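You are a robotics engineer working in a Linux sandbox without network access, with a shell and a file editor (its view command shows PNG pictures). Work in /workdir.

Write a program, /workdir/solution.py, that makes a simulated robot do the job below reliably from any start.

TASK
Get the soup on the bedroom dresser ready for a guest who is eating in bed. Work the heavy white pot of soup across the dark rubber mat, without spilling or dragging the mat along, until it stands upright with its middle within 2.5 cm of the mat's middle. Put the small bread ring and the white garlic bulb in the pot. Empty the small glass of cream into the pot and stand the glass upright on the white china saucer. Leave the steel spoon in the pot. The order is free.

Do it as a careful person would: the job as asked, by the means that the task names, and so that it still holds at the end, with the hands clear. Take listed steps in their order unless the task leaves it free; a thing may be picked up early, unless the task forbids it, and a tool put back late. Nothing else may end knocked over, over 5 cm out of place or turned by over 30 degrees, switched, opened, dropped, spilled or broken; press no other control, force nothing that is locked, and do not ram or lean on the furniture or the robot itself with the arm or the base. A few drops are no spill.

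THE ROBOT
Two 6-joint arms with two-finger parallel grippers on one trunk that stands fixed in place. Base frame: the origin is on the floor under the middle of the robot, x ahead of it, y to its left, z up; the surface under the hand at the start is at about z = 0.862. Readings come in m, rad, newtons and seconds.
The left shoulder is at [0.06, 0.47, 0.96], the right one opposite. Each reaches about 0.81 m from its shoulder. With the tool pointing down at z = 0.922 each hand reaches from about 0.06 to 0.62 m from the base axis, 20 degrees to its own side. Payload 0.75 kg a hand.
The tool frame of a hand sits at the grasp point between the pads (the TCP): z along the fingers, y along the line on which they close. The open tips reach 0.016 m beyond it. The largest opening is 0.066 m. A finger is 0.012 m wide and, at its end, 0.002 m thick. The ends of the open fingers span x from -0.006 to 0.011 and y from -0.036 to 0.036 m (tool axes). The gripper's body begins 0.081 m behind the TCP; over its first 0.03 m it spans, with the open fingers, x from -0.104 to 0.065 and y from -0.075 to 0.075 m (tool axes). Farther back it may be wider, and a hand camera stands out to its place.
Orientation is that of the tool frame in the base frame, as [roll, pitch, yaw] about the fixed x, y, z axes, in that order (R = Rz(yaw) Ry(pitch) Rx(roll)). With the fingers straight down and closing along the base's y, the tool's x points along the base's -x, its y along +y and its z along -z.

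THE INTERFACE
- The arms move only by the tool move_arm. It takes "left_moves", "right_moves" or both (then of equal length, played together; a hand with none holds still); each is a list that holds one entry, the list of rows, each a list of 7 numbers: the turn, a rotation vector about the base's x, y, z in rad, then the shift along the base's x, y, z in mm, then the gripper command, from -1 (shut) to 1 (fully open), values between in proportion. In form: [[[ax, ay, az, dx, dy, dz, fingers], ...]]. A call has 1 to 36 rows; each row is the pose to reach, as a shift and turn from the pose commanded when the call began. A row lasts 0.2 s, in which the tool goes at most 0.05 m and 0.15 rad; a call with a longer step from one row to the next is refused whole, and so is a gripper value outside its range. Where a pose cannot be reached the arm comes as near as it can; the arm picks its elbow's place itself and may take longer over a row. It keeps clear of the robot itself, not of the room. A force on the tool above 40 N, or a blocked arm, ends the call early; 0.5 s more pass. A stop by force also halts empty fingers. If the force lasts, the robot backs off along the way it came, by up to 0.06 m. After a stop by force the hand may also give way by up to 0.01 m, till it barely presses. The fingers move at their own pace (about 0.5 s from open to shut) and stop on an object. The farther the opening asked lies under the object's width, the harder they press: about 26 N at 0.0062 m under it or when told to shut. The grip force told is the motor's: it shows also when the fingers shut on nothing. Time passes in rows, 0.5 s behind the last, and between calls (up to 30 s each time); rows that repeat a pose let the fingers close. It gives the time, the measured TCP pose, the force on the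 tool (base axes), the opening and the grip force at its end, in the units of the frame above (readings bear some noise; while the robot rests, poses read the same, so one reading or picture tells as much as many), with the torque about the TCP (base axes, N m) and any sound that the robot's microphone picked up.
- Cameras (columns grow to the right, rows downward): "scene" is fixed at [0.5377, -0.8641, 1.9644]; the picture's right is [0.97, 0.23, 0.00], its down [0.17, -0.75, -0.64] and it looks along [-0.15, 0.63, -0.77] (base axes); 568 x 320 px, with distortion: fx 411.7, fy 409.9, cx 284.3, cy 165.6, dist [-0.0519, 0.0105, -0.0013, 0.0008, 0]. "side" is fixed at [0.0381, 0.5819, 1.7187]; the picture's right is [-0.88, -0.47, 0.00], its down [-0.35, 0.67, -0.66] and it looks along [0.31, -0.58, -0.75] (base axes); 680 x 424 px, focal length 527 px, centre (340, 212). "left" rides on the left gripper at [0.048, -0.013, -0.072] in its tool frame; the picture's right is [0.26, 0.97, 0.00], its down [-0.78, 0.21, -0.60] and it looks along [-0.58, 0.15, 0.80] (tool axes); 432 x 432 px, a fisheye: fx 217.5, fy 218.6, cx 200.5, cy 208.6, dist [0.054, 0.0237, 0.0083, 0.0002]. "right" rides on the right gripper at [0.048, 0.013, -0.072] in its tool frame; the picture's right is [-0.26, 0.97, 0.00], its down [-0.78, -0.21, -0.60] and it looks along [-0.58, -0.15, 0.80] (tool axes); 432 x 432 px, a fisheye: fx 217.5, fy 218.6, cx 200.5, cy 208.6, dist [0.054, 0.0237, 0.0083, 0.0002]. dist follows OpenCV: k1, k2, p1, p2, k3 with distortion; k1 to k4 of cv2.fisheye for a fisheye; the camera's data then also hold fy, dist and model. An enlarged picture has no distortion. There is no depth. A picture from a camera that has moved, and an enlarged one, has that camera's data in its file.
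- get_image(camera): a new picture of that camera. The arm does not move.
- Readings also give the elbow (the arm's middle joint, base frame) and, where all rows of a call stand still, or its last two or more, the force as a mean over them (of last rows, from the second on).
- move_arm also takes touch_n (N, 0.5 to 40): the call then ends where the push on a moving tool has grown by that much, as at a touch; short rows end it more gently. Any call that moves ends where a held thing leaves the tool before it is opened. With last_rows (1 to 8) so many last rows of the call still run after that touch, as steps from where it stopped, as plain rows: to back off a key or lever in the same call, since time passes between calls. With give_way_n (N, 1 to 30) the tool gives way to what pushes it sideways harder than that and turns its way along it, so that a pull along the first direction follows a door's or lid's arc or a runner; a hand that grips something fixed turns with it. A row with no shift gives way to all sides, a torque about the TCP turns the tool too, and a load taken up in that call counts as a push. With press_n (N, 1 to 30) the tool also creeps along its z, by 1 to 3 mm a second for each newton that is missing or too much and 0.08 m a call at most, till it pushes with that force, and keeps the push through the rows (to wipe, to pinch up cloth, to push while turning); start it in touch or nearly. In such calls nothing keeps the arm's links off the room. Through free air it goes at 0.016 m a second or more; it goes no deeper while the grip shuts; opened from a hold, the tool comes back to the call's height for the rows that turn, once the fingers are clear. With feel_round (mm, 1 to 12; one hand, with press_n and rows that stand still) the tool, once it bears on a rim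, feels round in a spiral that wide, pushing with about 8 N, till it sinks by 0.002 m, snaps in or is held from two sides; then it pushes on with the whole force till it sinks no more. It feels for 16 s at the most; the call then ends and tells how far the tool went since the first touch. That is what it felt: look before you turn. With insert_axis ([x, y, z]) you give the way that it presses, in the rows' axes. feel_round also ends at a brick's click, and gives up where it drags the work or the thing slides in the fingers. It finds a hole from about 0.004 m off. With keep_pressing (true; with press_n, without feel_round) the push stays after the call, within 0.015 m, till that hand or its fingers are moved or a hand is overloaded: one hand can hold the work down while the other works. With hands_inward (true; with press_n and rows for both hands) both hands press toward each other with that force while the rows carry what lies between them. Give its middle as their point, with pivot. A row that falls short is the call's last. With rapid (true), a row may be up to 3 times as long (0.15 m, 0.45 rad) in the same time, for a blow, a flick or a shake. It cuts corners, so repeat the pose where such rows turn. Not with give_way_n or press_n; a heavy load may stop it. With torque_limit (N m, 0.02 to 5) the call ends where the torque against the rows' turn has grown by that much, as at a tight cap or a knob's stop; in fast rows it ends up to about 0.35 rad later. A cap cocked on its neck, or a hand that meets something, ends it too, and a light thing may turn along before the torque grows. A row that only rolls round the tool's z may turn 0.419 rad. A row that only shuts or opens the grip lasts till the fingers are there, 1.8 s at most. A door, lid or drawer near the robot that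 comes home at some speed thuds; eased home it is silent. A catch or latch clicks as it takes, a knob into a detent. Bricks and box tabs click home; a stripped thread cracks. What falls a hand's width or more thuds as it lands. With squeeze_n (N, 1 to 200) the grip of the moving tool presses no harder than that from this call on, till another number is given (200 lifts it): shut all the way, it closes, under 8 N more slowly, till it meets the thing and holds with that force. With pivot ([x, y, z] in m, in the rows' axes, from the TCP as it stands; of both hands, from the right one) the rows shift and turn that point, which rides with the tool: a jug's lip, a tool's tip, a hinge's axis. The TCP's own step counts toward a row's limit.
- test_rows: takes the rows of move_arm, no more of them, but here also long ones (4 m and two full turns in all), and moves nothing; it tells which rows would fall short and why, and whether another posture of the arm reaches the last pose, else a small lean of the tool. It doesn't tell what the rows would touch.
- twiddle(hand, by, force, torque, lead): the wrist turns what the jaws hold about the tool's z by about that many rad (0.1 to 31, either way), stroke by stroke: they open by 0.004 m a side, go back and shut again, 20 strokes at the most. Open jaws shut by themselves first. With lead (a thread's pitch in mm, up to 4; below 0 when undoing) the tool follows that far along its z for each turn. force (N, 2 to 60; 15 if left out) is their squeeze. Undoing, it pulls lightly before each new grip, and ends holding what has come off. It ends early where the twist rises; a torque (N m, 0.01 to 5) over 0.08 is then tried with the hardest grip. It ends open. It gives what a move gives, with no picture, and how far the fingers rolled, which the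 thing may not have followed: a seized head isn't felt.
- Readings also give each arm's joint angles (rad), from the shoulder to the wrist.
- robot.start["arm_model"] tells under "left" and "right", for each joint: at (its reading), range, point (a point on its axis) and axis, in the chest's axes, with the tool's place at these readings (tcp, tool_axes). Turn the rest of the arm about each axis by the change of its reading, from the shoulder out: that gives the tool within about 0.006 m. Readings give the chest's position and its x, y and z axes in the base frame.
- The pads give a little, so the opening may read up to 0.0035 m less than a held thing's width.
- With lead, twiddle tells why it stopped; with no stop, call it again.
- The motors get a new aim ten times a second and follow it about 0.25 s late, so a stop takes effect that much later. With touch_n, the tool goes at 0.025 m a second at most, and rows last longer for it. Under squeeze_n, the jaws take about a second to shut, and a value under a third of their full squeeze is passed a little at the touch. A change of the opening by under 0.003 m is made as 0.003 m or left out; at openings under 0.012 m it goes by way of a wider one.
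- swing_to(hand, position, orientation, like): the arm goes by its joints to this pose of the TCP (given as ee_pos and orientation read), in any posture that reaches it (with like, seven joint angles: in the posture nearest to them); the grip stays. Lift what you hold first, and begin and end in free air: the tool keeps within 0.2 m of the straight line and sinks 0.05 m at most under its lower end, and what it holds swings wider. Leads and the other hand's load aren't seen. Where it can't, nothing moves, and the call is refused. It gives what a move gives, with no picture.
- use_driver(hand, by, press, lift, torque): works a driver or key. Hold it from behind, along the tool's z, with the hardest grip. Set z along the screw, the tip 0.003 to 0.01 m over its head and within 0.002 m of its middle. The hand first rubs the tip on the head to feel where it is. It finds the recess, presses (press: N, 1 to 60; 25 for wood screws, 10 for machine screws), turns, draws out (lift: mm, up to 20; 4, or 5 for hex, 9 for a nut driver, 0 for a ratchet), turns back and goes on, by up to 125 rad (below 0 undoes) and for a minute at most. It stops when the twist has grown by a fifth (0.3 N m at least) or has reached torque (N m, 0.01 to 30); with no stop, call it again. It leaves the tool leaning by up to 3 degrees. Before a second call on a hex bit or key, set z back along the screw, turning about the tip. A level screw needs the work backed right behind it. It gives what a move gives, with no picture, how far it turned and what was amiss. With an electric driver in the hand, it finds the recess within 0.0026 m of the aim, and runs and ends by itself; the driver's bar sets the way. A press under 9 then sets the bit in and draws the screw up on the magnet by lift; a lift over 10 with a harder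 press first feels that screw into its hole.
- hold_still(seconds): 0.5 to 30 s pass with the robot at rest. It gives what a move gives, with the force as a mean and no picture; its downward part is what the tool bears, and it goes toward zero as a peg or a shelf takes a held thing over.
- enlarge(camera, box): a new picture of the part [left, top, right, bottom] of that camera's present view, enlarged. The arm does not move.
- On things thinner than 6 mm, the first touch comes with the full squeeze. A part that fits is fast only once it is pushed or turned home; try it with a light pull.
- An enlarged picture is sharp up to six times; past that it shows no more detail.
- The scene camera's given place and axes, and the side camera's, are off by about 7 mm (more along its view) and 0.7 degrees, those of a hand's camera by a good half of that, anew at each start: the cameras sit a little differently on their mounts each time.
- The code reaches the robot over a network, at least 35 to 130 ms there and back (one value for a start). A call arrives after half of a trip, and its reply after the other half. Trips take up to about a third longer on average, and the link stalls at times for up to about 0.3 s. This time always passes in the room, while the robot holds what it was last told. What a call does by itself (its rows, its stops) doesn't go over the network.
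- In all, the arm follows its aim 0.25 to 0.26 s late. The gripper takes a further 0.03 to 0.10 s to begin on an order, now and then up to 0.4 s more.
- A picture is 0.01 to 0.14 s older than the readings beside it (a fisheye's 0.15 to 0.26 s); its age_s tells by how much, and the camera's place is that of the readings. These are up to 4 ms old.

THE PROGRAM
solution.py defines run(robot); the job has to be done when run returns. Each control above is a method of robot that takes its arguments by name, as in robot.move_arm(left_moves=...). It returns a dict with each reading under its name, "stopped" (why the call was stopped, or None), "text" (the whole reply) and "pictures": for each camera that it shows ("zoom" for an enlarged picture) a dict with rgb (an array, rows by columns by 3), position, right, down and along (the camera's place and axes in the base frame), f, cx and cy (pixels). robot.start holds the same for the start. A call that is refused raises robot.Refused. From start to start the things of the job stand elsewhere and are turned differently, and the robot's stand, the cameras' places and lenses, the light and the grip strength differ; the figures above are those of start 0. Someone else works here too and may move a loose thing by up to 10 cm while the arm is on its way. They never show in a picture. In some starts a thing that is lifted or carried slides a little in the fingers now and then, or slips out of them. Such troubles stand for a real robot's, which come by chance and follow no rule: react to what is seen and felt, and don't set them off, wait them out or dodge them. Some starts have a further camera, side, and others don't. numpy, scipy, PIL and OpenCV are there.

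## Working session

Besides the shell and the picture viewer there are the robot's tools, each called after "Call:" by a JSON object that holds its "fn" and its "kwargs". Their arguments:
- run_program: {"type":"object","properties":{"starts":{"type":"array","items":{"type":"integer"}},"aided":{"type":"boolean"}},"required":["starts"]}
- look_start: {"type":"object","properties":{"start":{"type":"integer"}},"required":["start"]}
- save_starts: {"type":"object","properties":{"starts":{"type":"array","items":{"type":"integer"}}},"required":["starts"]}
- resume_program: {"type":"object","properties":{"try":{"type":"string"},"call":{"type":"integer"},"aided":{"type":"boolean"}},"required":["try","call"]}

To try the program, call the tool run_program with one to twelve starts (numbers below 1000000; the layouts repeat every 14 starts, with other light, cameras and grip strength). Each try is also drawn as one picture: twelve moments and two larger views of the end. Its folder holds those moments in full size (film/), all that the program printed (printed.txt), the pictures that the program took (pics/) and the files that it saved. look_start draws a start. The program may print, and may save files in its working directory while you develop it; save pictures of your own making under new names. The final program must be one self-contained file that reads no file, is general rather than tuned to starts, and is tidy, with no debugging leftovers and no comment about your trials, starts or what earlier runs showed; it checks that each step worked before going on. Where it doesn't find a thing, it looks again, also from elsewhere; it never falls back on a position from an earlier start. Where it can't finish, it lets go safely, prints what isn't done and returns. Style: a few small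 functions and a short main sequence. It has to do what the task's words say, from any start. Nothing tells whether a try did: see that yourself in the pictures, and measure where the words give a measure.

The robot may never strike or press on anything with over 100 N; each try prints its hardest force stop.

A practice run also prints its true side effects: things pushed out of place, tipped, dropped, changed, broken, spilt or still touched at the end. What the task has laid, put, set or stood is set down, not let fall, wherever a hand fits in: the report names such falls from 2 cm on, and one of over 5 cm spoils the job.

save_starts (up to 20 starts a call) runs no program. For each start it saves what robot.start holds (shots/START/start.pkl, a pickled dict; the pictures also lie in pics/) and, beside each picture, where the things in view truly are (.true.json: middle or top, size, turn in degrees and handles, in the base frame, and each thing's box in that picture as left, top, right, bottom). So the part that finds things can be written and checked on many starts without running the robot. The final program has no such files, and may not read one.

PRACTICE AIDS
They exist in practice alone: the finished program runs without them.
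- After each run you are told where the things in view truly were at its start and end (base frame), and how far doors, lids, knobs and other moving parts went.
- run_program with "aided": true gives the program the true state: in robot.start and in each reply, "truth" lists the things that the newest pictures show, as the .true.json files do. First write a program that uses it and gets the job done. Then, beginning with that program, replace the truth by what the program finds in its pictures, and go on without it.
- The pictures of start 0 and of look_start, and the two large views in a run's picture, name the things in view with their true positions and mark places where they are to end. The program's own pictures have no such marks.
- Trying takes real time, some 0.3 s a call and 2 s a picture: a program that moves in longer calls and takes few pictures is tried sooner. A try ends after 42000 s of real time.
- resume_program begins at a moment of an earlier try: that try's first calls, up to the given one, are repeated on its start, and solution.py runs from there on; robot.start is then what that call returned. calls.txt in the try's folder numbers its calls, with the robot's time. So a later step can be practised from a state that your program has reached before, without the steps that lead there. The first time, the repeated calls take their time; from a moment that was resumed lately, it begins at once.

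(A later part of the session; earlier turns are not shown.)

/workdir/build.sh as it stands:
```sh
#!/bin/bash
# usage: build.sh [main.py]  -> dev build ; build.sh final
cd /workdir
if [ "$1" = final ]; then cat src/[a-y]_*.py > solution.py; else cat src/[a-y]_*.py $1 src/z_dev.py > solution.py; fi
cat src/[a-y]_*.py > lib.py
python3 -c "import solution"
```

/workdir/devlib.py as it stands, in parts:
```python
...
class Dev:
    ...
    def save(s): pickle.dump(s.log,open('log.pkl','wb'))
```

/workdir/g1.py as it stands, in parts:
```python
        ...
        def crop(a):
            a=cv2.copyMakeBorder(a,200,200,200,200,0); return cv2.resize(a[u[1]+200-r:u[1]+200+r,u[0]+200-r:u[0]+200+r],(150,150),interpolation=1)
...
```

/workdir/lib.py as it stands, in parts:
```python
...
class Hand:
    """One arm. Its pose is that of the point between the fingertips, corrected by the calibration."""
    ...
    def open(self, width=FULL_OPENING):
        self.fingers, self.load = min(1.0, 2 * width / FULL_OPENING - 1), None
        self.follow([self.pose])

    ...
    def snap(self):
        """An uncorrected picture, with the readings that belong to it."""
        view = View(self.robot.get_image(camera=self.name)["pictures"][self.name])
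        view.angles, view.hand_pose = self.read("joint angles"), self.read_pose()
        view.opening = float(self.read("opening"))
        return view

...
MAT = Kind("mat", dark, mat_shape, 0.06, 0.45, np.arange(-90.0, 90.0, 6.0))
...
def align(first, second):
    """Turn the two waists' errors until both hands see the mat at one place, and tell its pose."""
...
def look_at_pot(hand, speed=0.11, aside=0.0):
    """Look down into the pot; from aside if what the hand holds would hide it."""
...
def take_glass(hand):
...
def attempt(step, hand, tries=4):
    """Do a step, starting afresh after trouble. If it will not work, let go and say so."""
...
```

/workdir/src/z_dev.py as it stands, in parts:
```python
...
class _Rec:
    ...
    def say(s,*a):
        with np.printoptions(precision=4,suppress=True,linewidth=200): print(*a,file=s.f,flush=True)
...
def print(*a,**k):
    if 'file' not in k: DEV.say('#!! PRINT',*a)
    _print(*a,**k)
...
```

Call:
{"fn": "run_program", "kwargs": {"starts": [42,43,44,45,46,47,48]}}

```text
start 42: the program ran to its end; ended at 503 s after 333 calls; force stops 0; side effects: none; picture: runs/016_start42/film.png
truly, at the start (base frame, m): small enamel pot middle [0.42, 0.03, 0.908], turned 0.0 degrees; bar mat middle [0.42, -0.05, 0.864], turned -90.0 degrees; hard bread ring middle [0.375, -0.279, 0.867], turned -116.0 degrees; garlic middle [0.427, -0.381, 0.882], turned 21.0 degrees; small glass middle [0.337, 0.261, 0.89], turned 117.0 degrees; saucer top [0.51, 0.2, 0.866], turned -90.0 degrees; soup spoon middle [0.591, -0.067, 0.866], turned -90.0 degrees; humidifier dial middle [0.375, 0.42, 0.906], turned to 0.0 degrees (shut 0.0, open 90.0); air humidifier middle [0.494, 0.4, 1.009], turned -90.0 degrees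; lid middle [0.6, 0.55, 1.055], turned -90.0 degrees; bottle of soft water middle [0.6, 0.55, 0.961], turned -90.0 degrees; home preserves book middle [0.628, 0.472, 1.496], turned -90.0 degrees; radio volume knob middle [0.599, -0.299, 1.445], turned to 0.0 degrees (shut 0.0, open 270.0)
truly, at the end (base frame, m): small enamel pot middle [0.416, -0.048, 0.908], turned 0.0 degrees; bar mat middle [0.42, -0.051, 0.864], turned -90.0 degrees; hard bread ring middle [0.41, -0.073, 0.89], turned -88.0 degrees; small pot top [0.416, -0.048, 0.87], turned 0.0 degrees; garlic middle [0.419, -0.013, 0.89], turned 89.0 degrees; small glass middle [0.509, 0.206, 0.894], turned 144.0 degrees; saucer top [0.51, 0.2, 0.866], turned -90.0 degrees; soup spoon middle [0.401, -0.057, 0.917], turned -73.0 degrees; humidifier dial middle [0.375, 0.42, 0.906], turned to 0.0 degrees (shut 0.0, open 90.0); air humidifier middle [0.494, 0.4, 1.009], turned -90.0 degrees; battery charger middle [0.525, -0.3, 0.877], turned -90.0 degrees; lid middle [0.6, 0.55, 1.055], turned -90.0 degrees; radio tuning knob middle [0.599, -0.339, 1.445], turned to 0.0 degrees (shut 0.0, open 270.0); radio volume knob middle [0.599, -0.299, 1.445], turned to 0.0 degrees (shut 0.0, open 270.0); battery charger right spring contact middle [0.566, -0.319, 0.888], slid to -0.0 (shut 0.0, open 0.004); battery charger middle spring contact middle [0.566, -0.3, 0.888], slid to -0.0 (shut 0.0, open 0.004)
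truly, parts that move: humidifier dial turns from 0 (shut) to 90 (open) degrees: 0 at the start, 0 to 0 on the way, 0 at the end; radio volume knob turns from 0 (shut) to 270 (open) degrees: 0 at the start, 0 to 0 on the way, 0 at the end; battery charger left spring contact slides from 0 (shut) to 4 (open) mm: -0 at the start, -0 to -0 on the way, -0 at the end; battery charger middle spring contact slides from 0 (shut) to 4 (open) mm: -0 at the start, -0 to -0 on the way, -0 at the end; battery charger right spring contact slides from 0 (shut) to 4 (open) mm: -0 at the start, -0 to -0 on the way, -0 at the end; radio tuning knob turns from 0 (shut) to 270 (open) degrees: 0 at the start, 0 to 0 on the way, 0 at the end; left dresser top drawer slides from 0 (shut) to 300 (open) mm: 0 at the start, 0 to 0 on the way, 0 at the end; right dresser top drawer slides from 0 (shut) to 300 (open) mm: 0 at the start, 0 to 0 on the way, 0 at the end
add_spoon: the spoon is not in the fingers
add_spoon: the right hand was stopped in row 4 (right hand): the held thing left the tool; the commanded pose is now the measured one

start 43: the program ran to its end; ended at 415 s after 268 calls; force stops 0; side effects: none; picture: runs/016_start43/film.png
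truly, at the start (base frame, m): small enamel pot middle [0.42, 0.03, 0.908], turned 0.0 degrees; bar mat middle [0.42, -0.05, 0.864], turned -90.0 degrees; hard bread ring middle [0.294, -0.285, 0.867], turned -76.0 degrees; small pot top [0.42, 0.03, 0.87], turned 0.0 degrees; garlic middle [0.39, -0.379, 0.882], turned 88.0 degrees; small glass middle [0.375, 0.161, 0.89], turned 97.0 degrees; saucer top [0.497, 0.2, 0.866], turned 9.0 degrees; soup spoon middle [0.591, -0.067, 0.866], turned -90.0 degrees; humidifier dial middle [0.375, 0.42, 0.906], turned to 0.0 degrees (shut 0.0, open 90.0); air humidifier middle [0.494, 0.4, 1.009], turned -90.0 degrees; lid middle [0.6, 0.55, 1.055], turned -90.0 degrees; desk fan vanes middle [0.531, -0.71, 1.082], turned to 0.0 degrees (shut 0.0, open 180.0); phone charging pad middle [0.528, -0.5, 0.867], turned -90.0 degrees; bottle of soft water middle [0.6, 0.55, 0.961], turned -90.0 degrees; desk fan speed dial middle [0.515, -0.71, 0.909], turned to 0.0 degrees (shut 0.0, open 120.0); battery charger middle [0.525, -0.3, 0.877], turned -90.0 degrees
truly, at the end (base frame, m): small enamel pot middle [0.416, -0.044, 0.908], turned 0.0 degrees; bar mat middle [0.42, -0.049, 0.864], turned -90.0 degrees; hard bread ring middle [0.415, -0.074, 0.89], turned -30.0 degrees; small pot top [0.416, -0.044, 0.87], turned 0.0 degrees; garlic middle [0.412, -0.015, 0.89], turned 159.0 degrees; small glass middle [0.493, 0.205, 0.894], turned 141.0 degrees; saucer top [0.497, 0.2, 0.866], turned 9.0 degrees; soup spoon middle [0.395, -0.051, 0.919], turned -75.0 degrees; humidifier dial middle [0.375, 0.42, 0.906], turned to 0.0 degrees (shut 0.0, open 90.0); air humidifier middle [0.494, 0.4, 1.009], turned -90.0 degrees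; battery charger middle [0.525, -0.3, 0.877], turned -90.0 degrees; lid middle [0.6, 0.55, 1.055], turned -90.0 degrees; battery charger right spring contact middle [0.566, -0.319, 0.888], slid to -0.0 (shut 0.0, open 0.004); battery charger middle spring contact middle [0.566, -0.3, 0.888], slid to -0.0 (shut 0.0, open 0.004); battery charger left spring contact middle [0.566, -0.281, 0.888], slid to -0.0 (shut 0.0, open 0.004); saucer middle [0.497, 0.2, 0.872], turned 9.0 degrees
truly, parts that move: humidifier dial turns from 0 (shut) to 90 (open) degrees: 0 at the start, 0 to 0 on the way, 0 at the end; desk fan vanes turns from 0 (shut) to 180 (open) degrees: 0 at the start, 0 to 0 on the way, 0 at the end; desk fan speed dial turns from 0 (shut) to 120 (open) degrees: 0 at the start, 0 to 0 on the way, 0 at the end; battery charger left spring contact slides from 0 (shut) to 4 (open) mm: -0 at the start, -0 to -0 on the way, -0 at the end; battery charger middle spring contact slides from 0 (shut) to 4 (open) mm: -0 at the start, -0 to -0 on the way, -0 at the end; battery charger right spring contact slides from 0 (shut) to 4 (open) mm: -0 at the start, -0 to -0 on the way, -0 at the end; left dresser top drawer slides from 0 (shut) to 300 (open) mm: 0 at the start, 0 to 0 on the way, 0 at the end; radio volume knob turns from 0 (shut) to 270 (open) degrees: 0 at the start, 0 to 0 on the way, 0 at the end

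start 44: the program ran to its end; ended at 425 s after 280 calls; force stops 0; side effects: none; picture: runs/016_start44/film.png
truly, at the start (base frame, m): small enamel pot middle [0.42, -0.02, 0.908], turned 0.0 degrees; bar mat middle [0.42, -0.1, 0.864], turned -90.0 degrees; hard bread ring middle [0.294, -0.448, 0.867], turned -118.0 degrees; small pot top [0.42, -0.02, 0.87], turned 0.0 degrees; garlic middle [0.419, -0.305, 0.882], turned 83.0 degrees; small glass middle [0.323, 0.166, 0.89], turned 141.0 degrees; saucer top [0.468, 0.145, 0.866], turned 82.0 degrees; soup spoon middle [0.591, -0.118, 0.866], turned -90.0 degrees; humidifier dial middle [0.375, 0.37, 0.906], turned to 0.0 degrees (shut 0.0, open 90.0); lid middle [0.6, 0.5, 1.055], turned -90.0 degrees; air humidifier middle [0.494, 0.35, 1.009], turned -90.0 degrees; bottle of soft water middle [0.6, 0.5, 0.961], turned -90.0 degrees; home preserves book middle [0.628, 0.422, 1.496], turned -90.0 degrees
truly, at the end (base frame, m): small enamel pot middle [0.417, -0.098, 0.908], turned 1.0 degrees; bar mat middle [0.42, -0.099, 0.864], turned -90.0 degrees; hard bread ring middle [0.423, -0.134, 0.891], turned -74.0 degrees; small pot top [0.417, -0.098, 0.87], turned 1.0 degrees; garlic middle [0.414, -0.066, 0.89], turned 138.0 degrees; small glass middle [0.471, 0.148, 0.894], turned 163.0 degrees; saucer top [0.468, 0.145, 0.866], turned 82.0 degrees; soup spoon middle [0.396, -0.105, 0.919], turned -72.0 degrees; humidifier dial middle [0.375, 0.37, 0.906], turned to 0.0 degrees (shut 0.0, open 90.0); air humidifier middle [0.494, 0.35, 1.009], turned -90.0 degrees; battery charger middle [0.525, -0.35, 0.877], turned -90.0 degrees; radio volume knob middle [0.599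, -0.349, 1.445], turned to 0.0 degrees (shut 0.0, open 270.0); radio tuning knob middle [0.598, -0.389, 1.445], turned to 0.0 degrees (shut 0.0, open 270.0); saucer middle [0.468, 0.145, 0.872], turned 82.0 degrees
truly, parts that move: humidifier dial turns from 0 (shut) to 90 (open) degrees: 0 at the start, 0 to 0 on the way, 0 at the end; battery charger left spring contact slides from 0 (shut) to 4 (open) mm: -0 at the start, -0 to -0 on the way, -0 at the end; battery charger middle spring contact slides from 0 (shut) to 4 (open) mm: -0 at the start, -0 to -0 on the way, -0 at the end; battery charger right spring contact slides from 0 (shut) to 4 (open) mm: -0 at the start, -0 to -0 on the way, -0 at the end; radio volume knob turns from 0 (shut) to 270 (open) degrees: 0 at the start, 0 to 0 on the way, 0 at the end; left dresser top drawer slides from 0 (shut) to 300 (open) mm: 0 at the start, 0 to 0 on the way, 0 at the end; right dresser top drawer slides from 0 (shut) to 300 (open) mm: 0 at the start, 0 to 0 on the way, 0 at the end; desk fan vanes turns from 0 (shut) to 180 (open) degrees: 0 at the start, 0 to 0 on the way, 0 at the end

start 45: the program ran to its end; ended at 445 s after 295 calls; force stops 0; side effects: none; picture: runs/016_start45/film.png
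truly, at the start (base frame, m): small enamel pot middle [0.42, 0.03, 0.908], turned 0.0 degrees; bar mat middle [0.42, -0.05, 0.864], turned -90.0 degrees; hard bread ring middle [0.316, -0.332, 0.867], turned -124.0 degrees; small pot top [0.42, 0.03, 0.87], turned 0.0 degrees; garlic middle [0.42, -0.29, 0.882], turned 112.0 degrees; small glass middle [0.314, 0.153, 0.89], turned 12.0 degrees; saucer top [0.508, 0.194, 0.866], turned 95.0 degrees; soup spoon middle [0.591, -0.067, 0.866], turned -90.0 degrees; humidifier dial middle [0.375, 0.42, 0.906], turned to 0.0 degrees (shut 0.0, open 90.0); air humidifier middle [0.494, 0.4, 1.009], turned -90.0 degrees; lid middle [0.6, 0.55, 1.055], turned -90.0 degrees; desk fan vanes middle [0.531, -0.71, 1.082], turned to 0.0 degrees (shut 0.0, open 180.0); phone charging pad middle [0.528, -0.5, 0.867], turned -90.0 degrees; bottle of soft water middle [0.6, 0.55, 0.961], turned -90.0 degrees; battery charger middle [0.525, -0.3, 0.877], turned -90.0 degrees; desk fan speed dial middle [0.515, -0.71, 0.909], turned to 0.0 degrees (shut 0.0, open 120.0)
truly, at the end (base frame, m): small enamel pot middle [0.414, -0.046, 0.908], turned 2.0 degrees; bar mat middle [0.42, -0.051, 0.864], turned -90.0 degrees; hard bread ring middle [0.421, -0.084, 0.89], turned -71.0 degrees; small pot top [0.414, -0.046, 0.87], turned 2.0 degrees; garlic middle [0.418, -0.022, 0.89], turned 171.0 degrees; small glass middle [0.513, 0.195, 0.894], turned 36.0 degrees; saucer top [0.508, 0.194, 0.866], turned 95.0 degrees; soup spoon middle [0.399, -0.057, 0.918], turned -73.0 degrees; humidifier dial middle [0.375, 0.42, 0.906], turned to 0.0 degrees (shut 0.0, open 90.0); air humidifier middle [0.494, 0.4, 1.009], turned -90.0 degrees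; battery charger middle [0.525, -0.3, 0.877], turned -90.0 degrees; lid middle [0.6, 0.55, 1.055], turned -90.0 degrees; battery charger right spring contact middle [0.566, -0.319, 0.888], slid to -0.0 (shut 0.0, open 0.004); battery charger middle spring contact middle [0.566, -0.3, 0.888], slid to -0.0 (shut 0.0, open 0.004); battery charger left spring contact middle [0.566, -0.281, 0.888], slid to -0.0 (shut 0.0, open 0.004); saucer middle [0.508, 0.194, 0.872], turned 95.0 degrees
truly, parts that move: humidifier dial turns from 0 (shut) to 90 (open) degrees: 0 at the start, 0 to 0 on the way, 0 at the end; desk fan vanes turns from 0 (shut) to 180 (open) degrees: 0 at the start, 0 to 0 on the way, 0 at the end; desk fan speed dial turns from 0 (shut) to 120 (open) degrees: 0 at the start, 0 to 0 on the way, 0 at the end; battery charger left spring contact slides from 0 (shut) to 4 (open) mm: -0 at the start, -0 to -0 on the way, -0 at the end; battery charger middle spring contact slides from 0 (shut) to 4 (open) mm: -0 at the start, -0 to -0 on the way, -0 at the end; battery charger right spring contact slides from 0 (shut) to 4 (open) mm: -0 at the start, -0 to -0 on the way, -0 at the end; left dresser top drawer slides from 0 (shut) to 300 (open) mm: 0 at the start, 0 to 0 on the way, 0 at the end; right dresser top drawer slides from 0 (shut) to 300 (open) mm: 0 at the start, 0 to 0 on the way, 0 at the end
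lay_spoon_aside: the right hand was stopped in row 10 (right hand): the held thing left the tool; the commanded pose is now the measured one

start 46: the program ran to its end; ended at 429 s after 276 calls; force stops 0; side effects: none; picture: runs/016_start46/film.png
truly, at the start (base frame, m): small enamel pot middle [0.42, 0.03, 0.908], turned 0.0 degrees; bar mat middle [0.42, -0.05, 0.864], turned -90.0 degrees; hard bread ring middle [0.367, -0.314, 0.867], turned 31.0 degrees; small pot top [0.42, 0.03, 0.87], turned 0.0 degrees; garlic middle [0.437, -0.278, 0.882], turned -90.0 degrees; small glass middle [0.379, 0.204, 0.89], turned -139.0 degrees; saucer top [0.638, 0.18, 0.866], turned -92.0 degrees; soup spoon middle [0.591, -0.067, 0.866], turned -90.0 degrees; humidifier dial middle [0.375, 0.42, 0.906], turned to 0.0 degrees (shut 0.0, open 90.0); air humidifier middle [0.494, 0.4, 1.009], turned -90.0 degrees; lid middle [0.6, 0.55, 1.055], turned -90.0 degrees; desk fan vanes middle [0.531, -0.71, 1.082], turned to 0.0 degrees (shut 0.0, open 180.0); phone charging pad middle [0.528, -0.5, 0.867], turned -90.0 degrees; bottle of soft water middle [0.6, 0.55, 0.961], turned -90.0 degrees; battery charger middle [0.525, -0.3, 0.877], turned -90.0 degrees; desk fan speed dial middle [0.515, -0.71, 0.909], turned to 0.0 degrees (shut 0.0, open 120.0)
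truly, at the end (base frame, m): small enamel pot middle [0.416, -0.046, 0.908], turned 0.0 degrees; bar mat middle [0.42, -0.049, 0.864], turned -90.0 degrees; hard bread ring middle [0.417, -0.077, 0.89], turned 79.0 degrees; small pot top [0.416, -0.046, 0.87], turned 0.0 degrees; garlic middle [0.424, -0.019, 0.89], turned -14.0 degrees; small glass middle [0.635, 0.18, 0.894], turned -116.0 degrees; saucer top [0.638, 0.18, 0.866], turned -92.0 degrees; soup spoon middle [0.403, -0.054, 0.916], turned -73.0 degrees; humidifier dial middle [0.375, 0.42, 0.906], turned to 0.0 degrees (shut 0.0, open 90.0); air humidifier middle [0.494, 0.4, 1.009], turned -90.0 degrees; lid middle [0.6, 0.55, 1.055], turned -90.0 degrees; battery charger middle [0.525, -0.3, 0.877], turned -90.0 degrees; battery charger right spring contact middle [0.566, -0.319, 0.888], slid to -0.0 (shut 0.0, open 0.004); radio tuning knob middle [0.599, -0.339, 1.445], turned to 0.0 degrees (shut 0.0, open 270.0); radio volume knob middle [0.599, -0.299, 1.445], turned to 0.0 degrees (shut 0.0, open 270.0)
truly, parts that move: humidifier dial turns from 0 (shut) to 90 (open) degrees: 0 at the start, 0 to 0 on the way, 0 at the end; desk fan vanes turns from 0 (shut) to 180 (open) degrees: 0 at the start, 0 to 0 on the way, 0 at the end; desk fan speed dial turns from 0 (shut) to 120 (open) degrees: 0 at the start, 0 to 0 on the way, 0 at the end; battery charger right spring contact slides from 0 (shut) to 4 (open) mm: -0 at the start, -0 to -0 on the way, -0 at the end; battery charger left spring contact slides from 0 (shut) to 4 (open) mm: -0 at the start, -0 to -0 on the way, -0 at the end; battery charger middle spring contact slides from 0 (shut) to 4 (open) mm: -0 at the start, -0 to -0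 on the way, -0 at the end; left dresser top drawer slides from 0 (shut) to 300 (open) mm: 0 at the start, 0 to 0 on the way, 0 at the end; radio volume knob turns from 0 (shut) to 270 (open) degrees: 0 at the start, 0 to 0 on the way, 0 at the end

start 47: the program ran to its end; ended at 400 s after 264 calls; force stops 0; side effects: spilled 7 ml or g; something was spilt; picture: runs/016_start47/film.png
truly, at the start (base frame, m): small enamel pot middle [0.42, -0.02, 0.908], turned 0.0 degrees; bar mat middle [0.42, -0.1, 0.864], turned -90.0 degrees; hard bread ring middle [0.435, -0.364, 0.867], turned -1.0 degrees; small pot top [0.42, -0.02, 0.87], turned 0.0 degrees; garlic middle [0.362, -0.414, 0.882], turned -105.0 degrees; small glass middle [0.309, 0.149, 0.89], turned -27.0 degrees; saucer top [0.51, 0.15, 0.866], turned -90.0 degrees; soup spoon middle [0.591, -0.117, 0.866], turned -90.0 degrees; humidifier dial middle [0.375, 0.37, 0.906], turned to 0.0 degrees (shut 0.0, open 90.0); lid middle [0.6, 0.5, 1.055], turned -90.0 degrees; air humidifier middle [0.494, 0.35, 1.009], turned -90.0 degrees; bottle of soft water middle [0.6, 0.5, 0.961], turned -90.0 degrees; radio volume knob middle [0.599, -0.349, 1.445], turned to 0.0 degrees (shut 0.0, open 270.0); battery charger middle [0.525, -0.35, 0.877], turned -90.0 degrees; battery charger left spring contact middle [0.566, -0.331, 0.888], slid to -0.0 (shut 0.0, open 0.004); radio tuning knob middle [0.599, -0.389, 1.445], turned to 0.0 degrees (shut 0.0, open 270.0)
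truly, at the end (base frame, m): small enamel pot middle [0.419, -0.099, 0.908], turned 0.0 degrees; bar mat middle [0.42, -0.1, 0.864], turned -90.0 degrees; hard bread ring middle [0.399, -0.134, 0.89], turned 45.0 degrees; small pot top [0.419, -0.099, 0.87], turned 0.0 degrees; garlic middle [0.428, -0.076, 0.89], turned -36.0 degrees; small glass middle [0.524, 0.151, 0.894], turned 7.0 degrees; saucer top [0.51, 0.15, 0.866], turned -90.0 degrees; soup spoon middle [0.405, -0.106, 0.917], turned -79.0 degrees; humidifier dial middle [0.375, 0.37, 0.906], turned to 0.0 degrees (shut 0.0, open 90.0); air humidifier middle [0.494, 0.35, 1.009], turned -90.0 degrees; battery charger middle [0.525, -0.35, 0.877], turned -90.0 degrees; battery charger middle spring contact middle [0.566, -0.35, 0.888], slid to -0.0 (shut 0.0, open 0.004); battery charger right spring contact middle [0.566, -0.369, 0.888], slid to -0.0 (shut 0.0, open 0.004); battery charger left spring contact middle [0.566, -0.331, 0.888], slid to -0.0 (shut 0.0, open 0.004); radio volume knob middle [0.599, -0.349, 1.445], turned to 0.0 degrees (shut 0.0, open 270.0); radio tuning knob middle [0.599, -0.389, 1.445], turned to 0.0 degrees (shut 0.0, open 270.0)
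truly, parts that move: humidifier dial turns from 0 (shut) to 90 (open) degrees: 0 at the start, 0 to 0 on the way, 0 at the end; radio volume knob turns from 0 (shut) to 270 (open) degrees: 0 at the start, 0 to 0 on the way, 0 at the end; battery charger left spring contact slides from 0 (shut) to 4 (open) mm: -0 at the start, -0 to -0 on the way, -0 at the end; radio tuning knob turns from 0 (shut) to 270 (open) degrees: 0 at the start, 0 to 0 on the way, 0 at the end; battery charger middle spring contact slides from 0 (shut) to 4 (open) mm: -0 at the start, -0 to -0 on the way, -0 at the end; battery charger right spring contact slides from 0 (shut) to 4 (open) mm: -0 at the start, -0 to -0 on the way, -0 at the end; left dresser top drawer slides from 0 (shut) to 300 (open) mm: 0 at the start, 0 to 0 on the way, 0 at the end; right dresser top drawer slides from 0 (shut) to 300 (open) mm: 0 at the start, 0 to 0 on the way, 0 at the end

start 48: the program ran to its end; ended at 395 s after 265 calls; force stops 0; side effects: none; picture: runs/016_start48/film.png
truly, at the start (base frame, m): small enamel pot middle [0.42, 0.03, 0.908], turned 0.0 degrees; bar mat middle [0.42, -0.05, 0.864], turned -90.0 degrees; hard bread ring middle [0.299, -0.326, 0.867], turned 118.0 degrees; small pot top [0.42, 0.03, 0.87], turned 0.0 degrees; garlic middle [0.41, -0.39, 0.882], turned -126.0 degrees; small glass middle [0.306, 0.276, 0.89], turned 130.0 degrees; saucer top [0.566, 0.187, 0.866], turned 179.0 degrees; soup spoon middle [0.591, -0.067, 0.866], turned -90.0 degrees; humidifier dial middle [0.375, 0.42, 0.906], turned to 0.0 degrees (shut 0.0, open 90.0); air humidifier middle [0.494, 0.4, 1.009], turned -90.0 degrees; lid middle [0.6, 0.55,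 1.055], turned -90.0 degrees; desk fan vanes middle [0.531, -0.71, 1.082], turned to 0.0 degrees (shut 0.0, open 180.0); phone charging pad middle [0.528, -0.5, 0.867], turned -90.0 degrees; bottle of soft water middle [0.6, 0.55, 0.961], turned -90.0 degrees; battery charger middle [0.525, -0.3, 0.877], turned -90.0 degrees; desk fan middle [0.582, -0.71, 1.026], turned -90.0 degrees
truly, at the end (base frame, m): small enamel pot middle [0.413, -0.048, 0.908], turned 1.0 degrees; bar mat middle [0.42, -0.051, 0.864], turned -90.0 degrees; hard bread ring middle [0.445, -0.086, 0.891], turned 168.0 degrees; small pot top [0.413, -0.048, 0.87], turned 1.0 degrees; garlic middle [0.421, -0.025, 0.89], turned -62.0 degrees; small glass middle [0.567, 0.191, 0.894], turned 133.0 degrees; saucer top [0.566, 0.187, 0.866], turned 179.0 degrees; soup spoon middle [0.401, -0.057, 0.916], turned -73.0 degrees; humidifier dial middle [0.375, 0.42, 0.906], turned to 0.0 degrees (shut 0.0, open 90.0); air humidifier middle [0.494, 0.4, 1.009], turned -90.0 degrees; battery charger middle [0.525, -0.3, 0.877], turned -90.0 degrees; radio tuning knob middle [0.599, -0.339, 1.445], turned to 0.0 degrees (shut 0.0, open 270.0); battery charger middle spring contact middle [0.566, -0.3, 0.888], slid to -0.0 (shut 0.0, open 0.004); radio volume knob middle [0.599, -0.299, 1.445], turned to 0.0 degrees (shut 0.0, open 270.0)
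truly, parts that move: humidifier dial turns from 0 (shut) to 90 (open) degrees: 0 at the start, 0 to 0 on the way, 0 at the end; desk fan vanes turns from 0 (shut) to 180 (open) degrees: 0 at the start, 0 to 0 on the way, 0 at the end; battery charger middle spring contact slides from 0 (shut) to 4 (open) mm: -0 at the start, -0 to -0 on the way, -0 at the end; radio volume knob turns from 0 (shut) to 270 (open) degrees: 0 at the start, 0 to 0 on the way, 0 at the end; battery charger left spring contact slides from 0 (shut) to 4 (open) mm: -0 at the start, -0 to -0 on the way, -0 at the end; battery charger right spring contact slides from 0 (shut) to 4 (open) mm: -0 at the start, -0 to -0 on the way, -0 at the end; radio tuning knob turns from 0 (shut) to 270 (open) degrees: 0 at the start, 0 to 0 on the way, 0 at the end; left dresser top drawer slides from 0 (shut) to 300 (open) mm: 0 at the start, 0 to 0 on the way, 0 at the end
```

View /workdir/runs/016_start47/film.png

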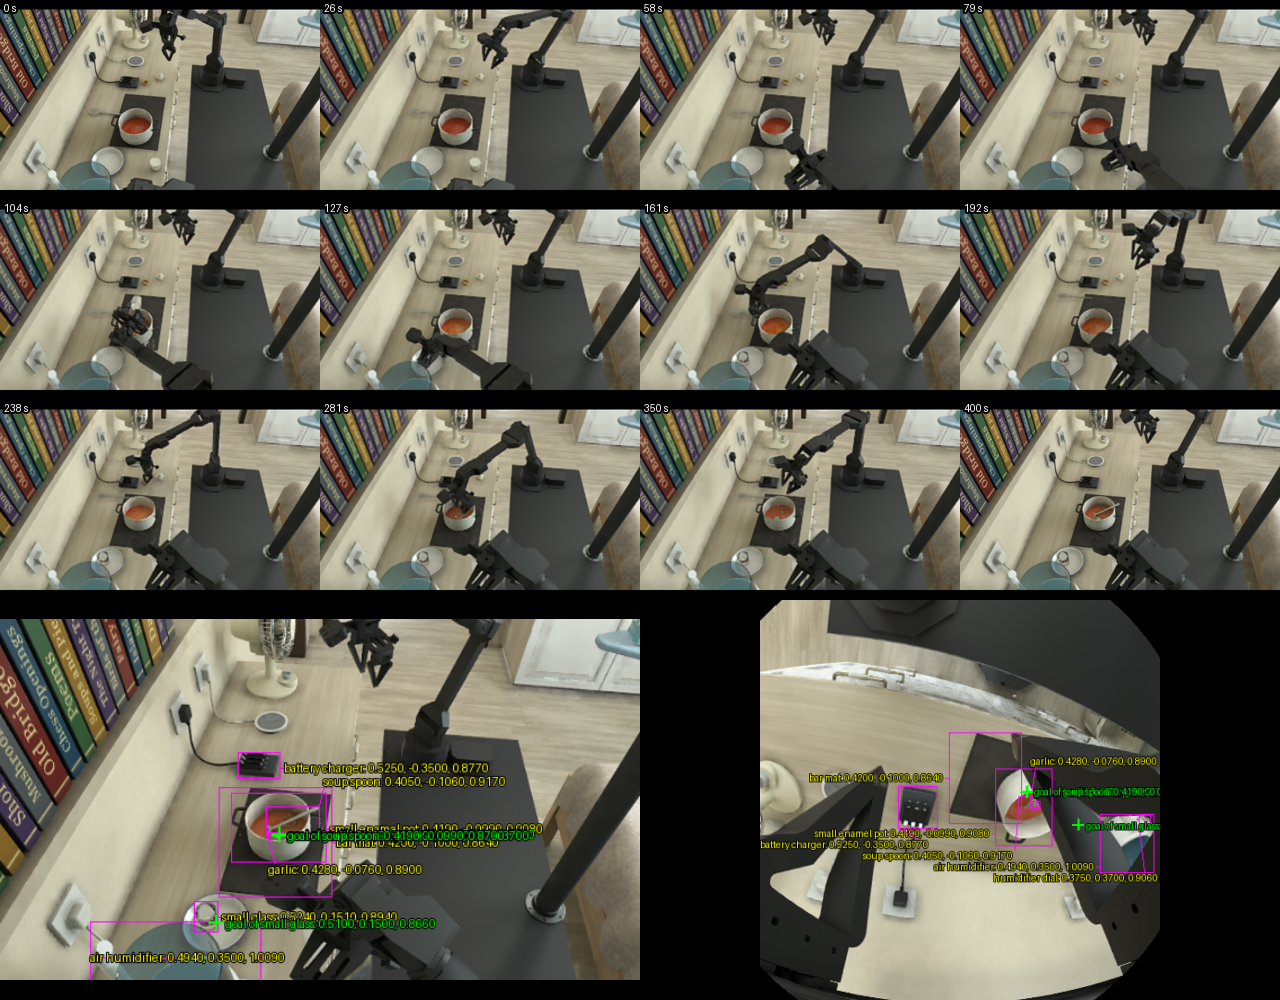

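```bash
cd /workdir && ls runs/016_start47 runs/016_start47/film runs/016_start47/pics | head -120; sed -n 1,130p runs/016_start47/calls.txt | cut -c1-170
```

```text
runs/016_start47:
calls.txt
film
film.png
pics
printed.txt
solution.py

runs/016_start47/film:
00_0s.png
01_26s.png
02_58s.png
03_79s.png
04_104s.png
05_127s.png
06_161s.png
07_192s.png
08_238s.png
09_281s.png
10_350s.png
11_400s.png

runs/016_start47/pics:
000_left.json
000_left.png
000_right.json
000_right.png
000_scene.json
000_scene.png
000_side.json
000_side.png
004_right.json
004_right.png
007_right.json
007_right.png
009_right.json
009_right.png
012_right.json
012_right.png
014_right.json
014_right.png
017_right.json
017_right.png
023_left.json
023_left.png
026_left.json
026_left.png
028_left.json
028_left.png
031_left.json
031_left.png
033_left.json
033_left.png
036_left.json
036_left.png
040_left.json
040_left.png
042_left.json
042_left.png
043_left.json
043_left.png
044_left.json
044_left.png
050_left.json
050_left.png
054_left.json
054_left.png
063_left.json
063_left.png
075_left.json
075_left.png
080_left.json
080_left.png
083_left.json
083_left.png
094_left.json
094_left.png
099_right.json
099_right.png
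100_right.json
100_right.png
102_right.json
102_right.png
107_right.json
107_right.png
139_right.json
139_right.png
140_right.json
140_right.png
143_right.json
143_right.png
162_right.json
162_right.png
163_right.json
163_right.png
168_right.json
168_right.png
170_right.json
170_right.png
202_right.json
202_right.png
215_right.json
215_right.png
220_right.json
220_right.png
223_right.json
223_right.png
250_right.json
250_right.png
267_right.json
267_right.png
272_right.json
272_right.png
286_right.json
286_right.png
297_right.json
297_right.png
299_right.json
299_right.png
300_right.json
1 2.4 s move_arm
2 3.6 s move_arm
3 4.8 s move_arm
4 5.0 s get_image
5 11.6 s move_arm
6 11.7 s get_image
7 16.0 s move_arm
8 16.1 s get_image
9 20.3 s move_arm
10 20.4 s get_image
11 22.7 s move_arm
12 22.8 s get_image
13 26.0 s move_arm
14 26.1 s get_image
15 30.3 s move_arm
16 34.2 s move_arm
17 35.4 s move_arm
18 36.6 s move_arm
19 36.7 s get_image
20 43.5 s move_arm
21 43.6 s get_image
22 47.8 s move_arm
23 48.0 s get_image
24 52.2 s move_arm
25 52.3 s get_image
26 54.5 s move_arm
27 54.6 s get_image
28 57.9 s move_arm
29 58.0 s get_image
30 62.7 s move_arm
31 66.3 s move_arm
32 66.4 s get_image
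33 68.9 s move_arm
34 69.0 s get_image
35 69.3 s get_image
36 69.5 s get_image
37 70.7 s move_arm
38 73.5 s move_arm
39 75.5 s move_arm
40 76.7 s move_arm
41 76.8 s get_image
42 78.1 s move_arm
43 79.3 s move_arm
44 79.4 s get_image
45 80.9 s move_arm
46 82.3 s move_arm
47 84.2 s move_arm
48 86.0 s move_arm
49 88.6 s move_arm
50 91.9 s move_arm
51 92.0 s get_image
52 94.2 s move_arm
53 95.6 s move_arm
54 98.3 s move_arm
55 101.1 s move_arm
56 103.7 s move_arm
57 106.7 s move_arm
58 113.3 s move_arm
59 114.9 s move_arm
60 115.0 s get_image
61 118.1 s move_arm
62 119.5 s move_arm
63 121.0 s move_arm
64 121.1 s get_image
65 122.5 s move_arm
66 124.0 s move_arm
67 124.1 s get_image
68 125.5 s move_arm
69 126.9 s move_arm
70 127.8 s move_arm
71 128.6 s move_arm
72 129.4 s move_arm
73 130.4 s move_arm
74 133.2 s move_arm
75 134.8 s move_arm
76 134.9 s get_image
77 136.8 s move_arm
78 141.2 s move_arm
79 144.0 s move_arm
80 144.1 s get_image
81 144.6 s get_image
82 146.0 s move_arm
83 146.1 s get_image
84 150.9 s move_arm
85 152.9 s move_arm
86 154.4 s move_arm
87 154.5 s get_image
88 156.5 s move_arm
89 158.1 s move_arm
90 159.5 s move_arm
91 160.3 s move_arm
92 161.1 s move_arm
93 161.9 s move_arm
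94 162.8 s move_arm
95 164.2 s move_arm
96 166.0 s move_arm
97 167.6 s move_arm
98 170.4 s move_arm
99 171.7 s move_arm
100 172.9 s move_arm
101 174.1 s move_arm
102 175.7 s move_arm
103 176.5 s move_arm
104 177.3 s move_arm
105 178.1 s move_arm
106 178.9 s move_arm
107 179.8 s move_arm
108 180.6 s move_arm
109 181.6 s move_arm
110 183.8 s move_arm
111 185.2 s move_arm
112 186.2 s move_arm
113 188.1 s move_arm
114 192.1 s move_arm
115 192.2 s get_image
116 192.5 s get_image
117 194.6 s move_arm
118 197.8 s move_arm
119 197.9 s get_image
120 199.6 s move_arm
121 201.0 s move_arm
122 202.4 s move_arm
123 203.8 s move_arm
124 205.3 s move_arm
125 207.9 s move_arm
126 210.5 s move_arm
127 213.1 s move_arm
128 214.5 s move_arm
129 215.9 s move_arm
130 217.4 s move_arm
```

```bash
cd /workdir && python3 - <<'E'
from PIL import Image
d='runs/016_start47/pics/'
fs=['050_left','054_left','063_left','075_left','080_left','083_left','094_left','139_right','143_right']
W=Image.new('RGB',(432*3,432*3))
for i,f in enumerate(fs): W.paste(Image.open(d+f+'.png'),(432*(i%3),432*(i//3)))
W.save('/tmp/a.png')
d='runs/016_start47/film/'
fs=['03_79s','04_104s','05_127s','07_192s','08_238s','11_400s']
ims=[Image.open(d+f+'.png') for f in fs]
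print(ims[0].size)
w,h=ims[0].size
box=(int(w*.22),int(h*.4),int(w*.62),h)
ims=[i.crop(box).resize((int((box[2]-box[0])*2.4),int((box[3]-box[1])*2.4)),Image.LANCZOS) for i in ims]
w,h=ims[0].size
W=Image.new('RGB',(w*3,h*2))
for i,f in enumerate(ims): W.paste(f,(w*(i%3),h*(i//3)))
W.save('/tmp/b.png')
E
```

```text
(640, 400)
```

View /tmp/a.png

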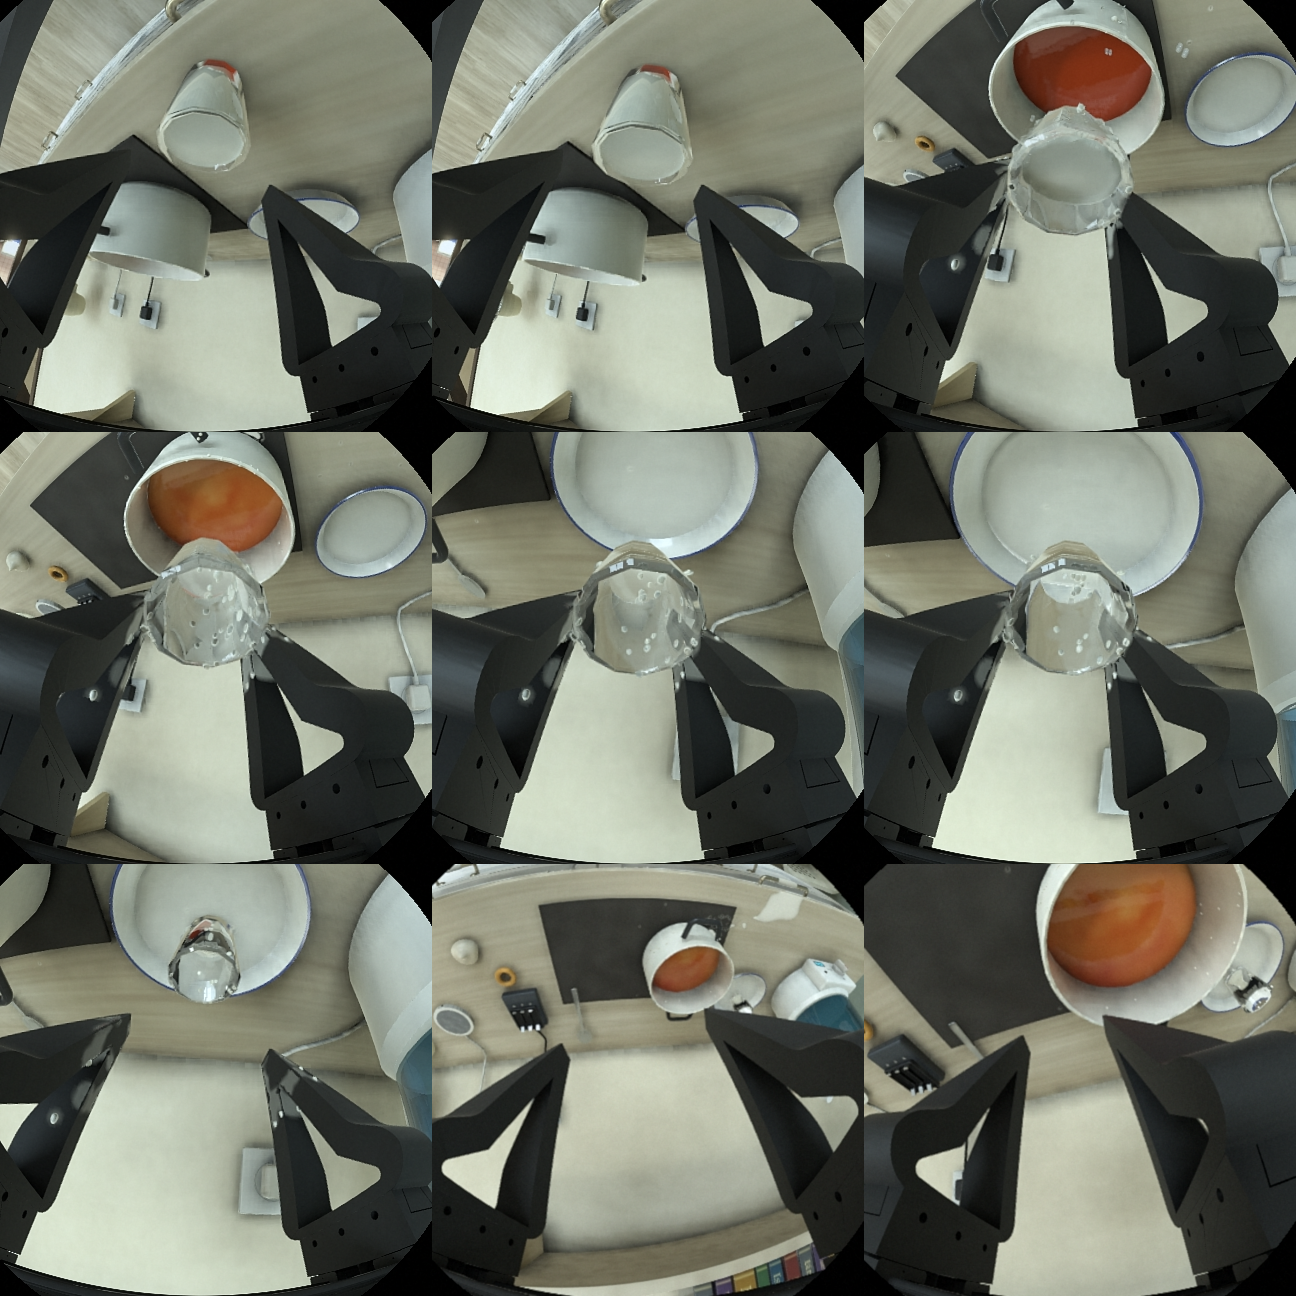

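View /tmp/b.png

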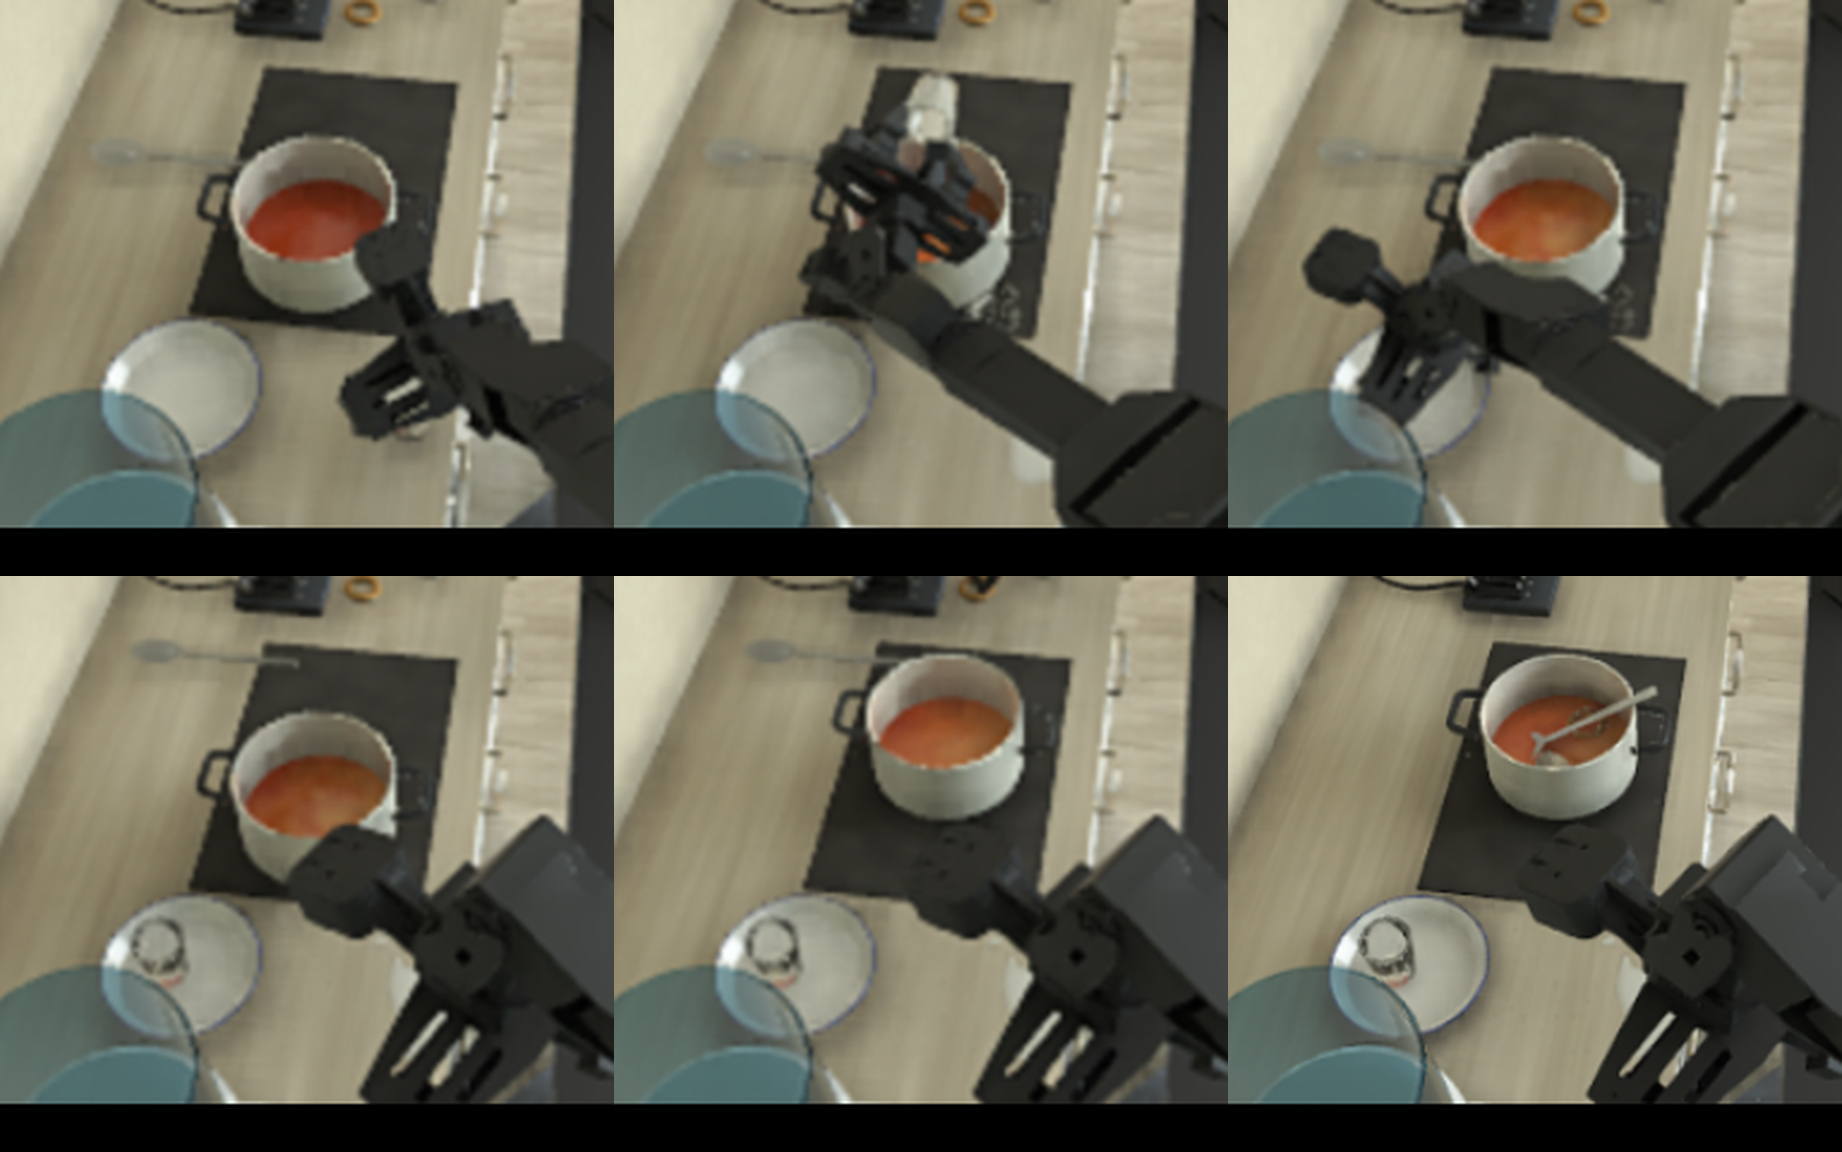

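```bash
cd /workdir && cat > pg.py <<'E'

_mv0=Hand.move
_SNAP=[False]
def _mv1(s,poses,**k):
    r=_mv0(s,poses,**k)
    if _SNAP[0]:
        s.snap(); DEV.say('#G',{k:v for k,v in DEV.T.get('small glass',{}).items() if k not in('box','name','size')})
    return r
Hand.move=_mv1
def run(robot):
    readings, known = dict(robot.start), {}
    left, right = (Hand(robot, name, readings, known) for name in ("left", "right"))
    attempt(calibrate, right, 2); attempt(calibrate, left, 2)
    known[MAT] = align(right, left)
    attempt(look_round,left)
    _SNAP[0]=True
    take_glass(left)
    look_at_pot(left,0.07)
E
./build.sh pg.py
```

```text
(no output)
```

Call:
{"fn": "run_program", "kwargs": {"starts": [47], "aided": true}}

```text
start 47: the program ran to its end; ended at 97 s after 64 calls; force stops 0; side effects: small glass is still touched; picture: runs/017_start47/film.png
truly, at the start (base frame, m): small enamel pot middle [0.42, -0.02, 0.908], turned 0.0 degrees; bar mat middle [0.42, -0.1, 0.864], turned -90.0 degrees; hard bread ring middle [0.435, -0.364, 0.867], turned -1.0 degrees; small pot top [0.42, -0.02, 0.87], turned 0.0 degrees; garlic middle [0.362, -0.414, 0.882], turned -105.0 degrees; small glass middle [0.309, 0.149, 0.89], turned -27.0 degrees; saucer top [0.51, 0.15, 0.866], turned -90.0 degrees; soup spoon middle [0.591, -0.117, 0.866], turned -90.0 degrees; humidifier dial middle [0.375, 0.37, 0.906], turned to 0.0 degrees (shut 0.0, open 90.0); lid middle [0.6, 0.5, 1.055], turned -90.0 degrees; air humidifier middle [0.494, 0.35, 1.009], turned -90.0 degrees; bottle of soft water middle [0.6, 0.5, 0.961], turned -90.0 degrees; radio volume knob middle [0.599, -0.349, 1.445], turned to 0.0 degrees (shut 0.0, open 270.0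); battery charger middle [0.525, -0.35, 0.877], turned -90.0 degrees; battery charger left spring contact middle [0.566, -0.331, 0.888], slid to -0.0 (shut 0.0, open 0.004); radio tuning knob middle [0.599, -0.389, 1.445], turned to 0.0 degrees (shut 0.0, open 270.0)
truly, at the end (base frame, m): small enamel pot middle [0.42, -0.02, 0.908], turned 0.0 degrees; bar mat middle [0.42, -0.1, 0.864], turned -90.0 degrees; hard bread ring middle [0.435, -0.364, 0.867], turned -1.0 degrees; small pot top [0.42, -0.02, 0.87], turned 0.0 degrees; garlic middle [0.362, -0.414, 0.882], turned -105.0 degrees; small glass middle [0.383, 0.009, 1.055], turned -17.0 degrees; saucer top [0.51, 0.15, 0.866], turned -90.0 degrees; soup spoon middle [0.591, -0.117, 0.866], turned -90.0 degrees; saucer middle [0.51, 0.15, 0.872], turned -90.0 degrees; air humidifier middle [0.494, 0.35, 1.009], turned -90.0 degrees; humidifier dial middle [0.375, 0.37, 0.906], turned to 0.0 degrees (shut 0.0, open 90.0); left dresser top drawer middle [0.423, 0.195, 0.705], slid to 0.0 (shut 0.0, open 0.3); air humidifier plug middle [0.716, 0.25, 1.032], turned -90.0 degrees; battery charger middle [0.525, -0.35, 0.877], turned -90.0 degrees; battery charger left spring contact middle [0.566, -0.331, 0.888], slid to -0.0 (shut 0.0, open 0.004); air humidifier cord middle [0.668, 0.278, 0.899]
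truly, parts that move: humidifier dial turns from 0 (shut) to 90 (open) degrees: 0 at the start, 0 to 0 on the way, 0 at the end; radio volume knob turns from 0 (shut) to 270 (open) degrees: 0 at the start, 0 to 0 on the way, 0 at the end; battery charger left spring contact slides from 0 (shut) to 4 (open) mm: -0 at the start, -0 to -0 on the way, -0 at the end; radio tuning knob turns from 0 (shut) to 270 (open) degrees: 0 at the start, 0 to 0 on the way, 0 at the end; battery charger middle spring contact slides from 0 (shut) to 4 (open) mm: -0 at the start, -0 to -0 on the way, -0 at the end; battery charger right spring contact slides from 0 (shut) to 4 (open) mm: -0 at the start, -0 to -0 on the way, -0 at the end; left dresser top drawer slides from 0 (shut) to 300 (open) mm: 0 at the start, 0 to 0 on the way, 0 at the end
```

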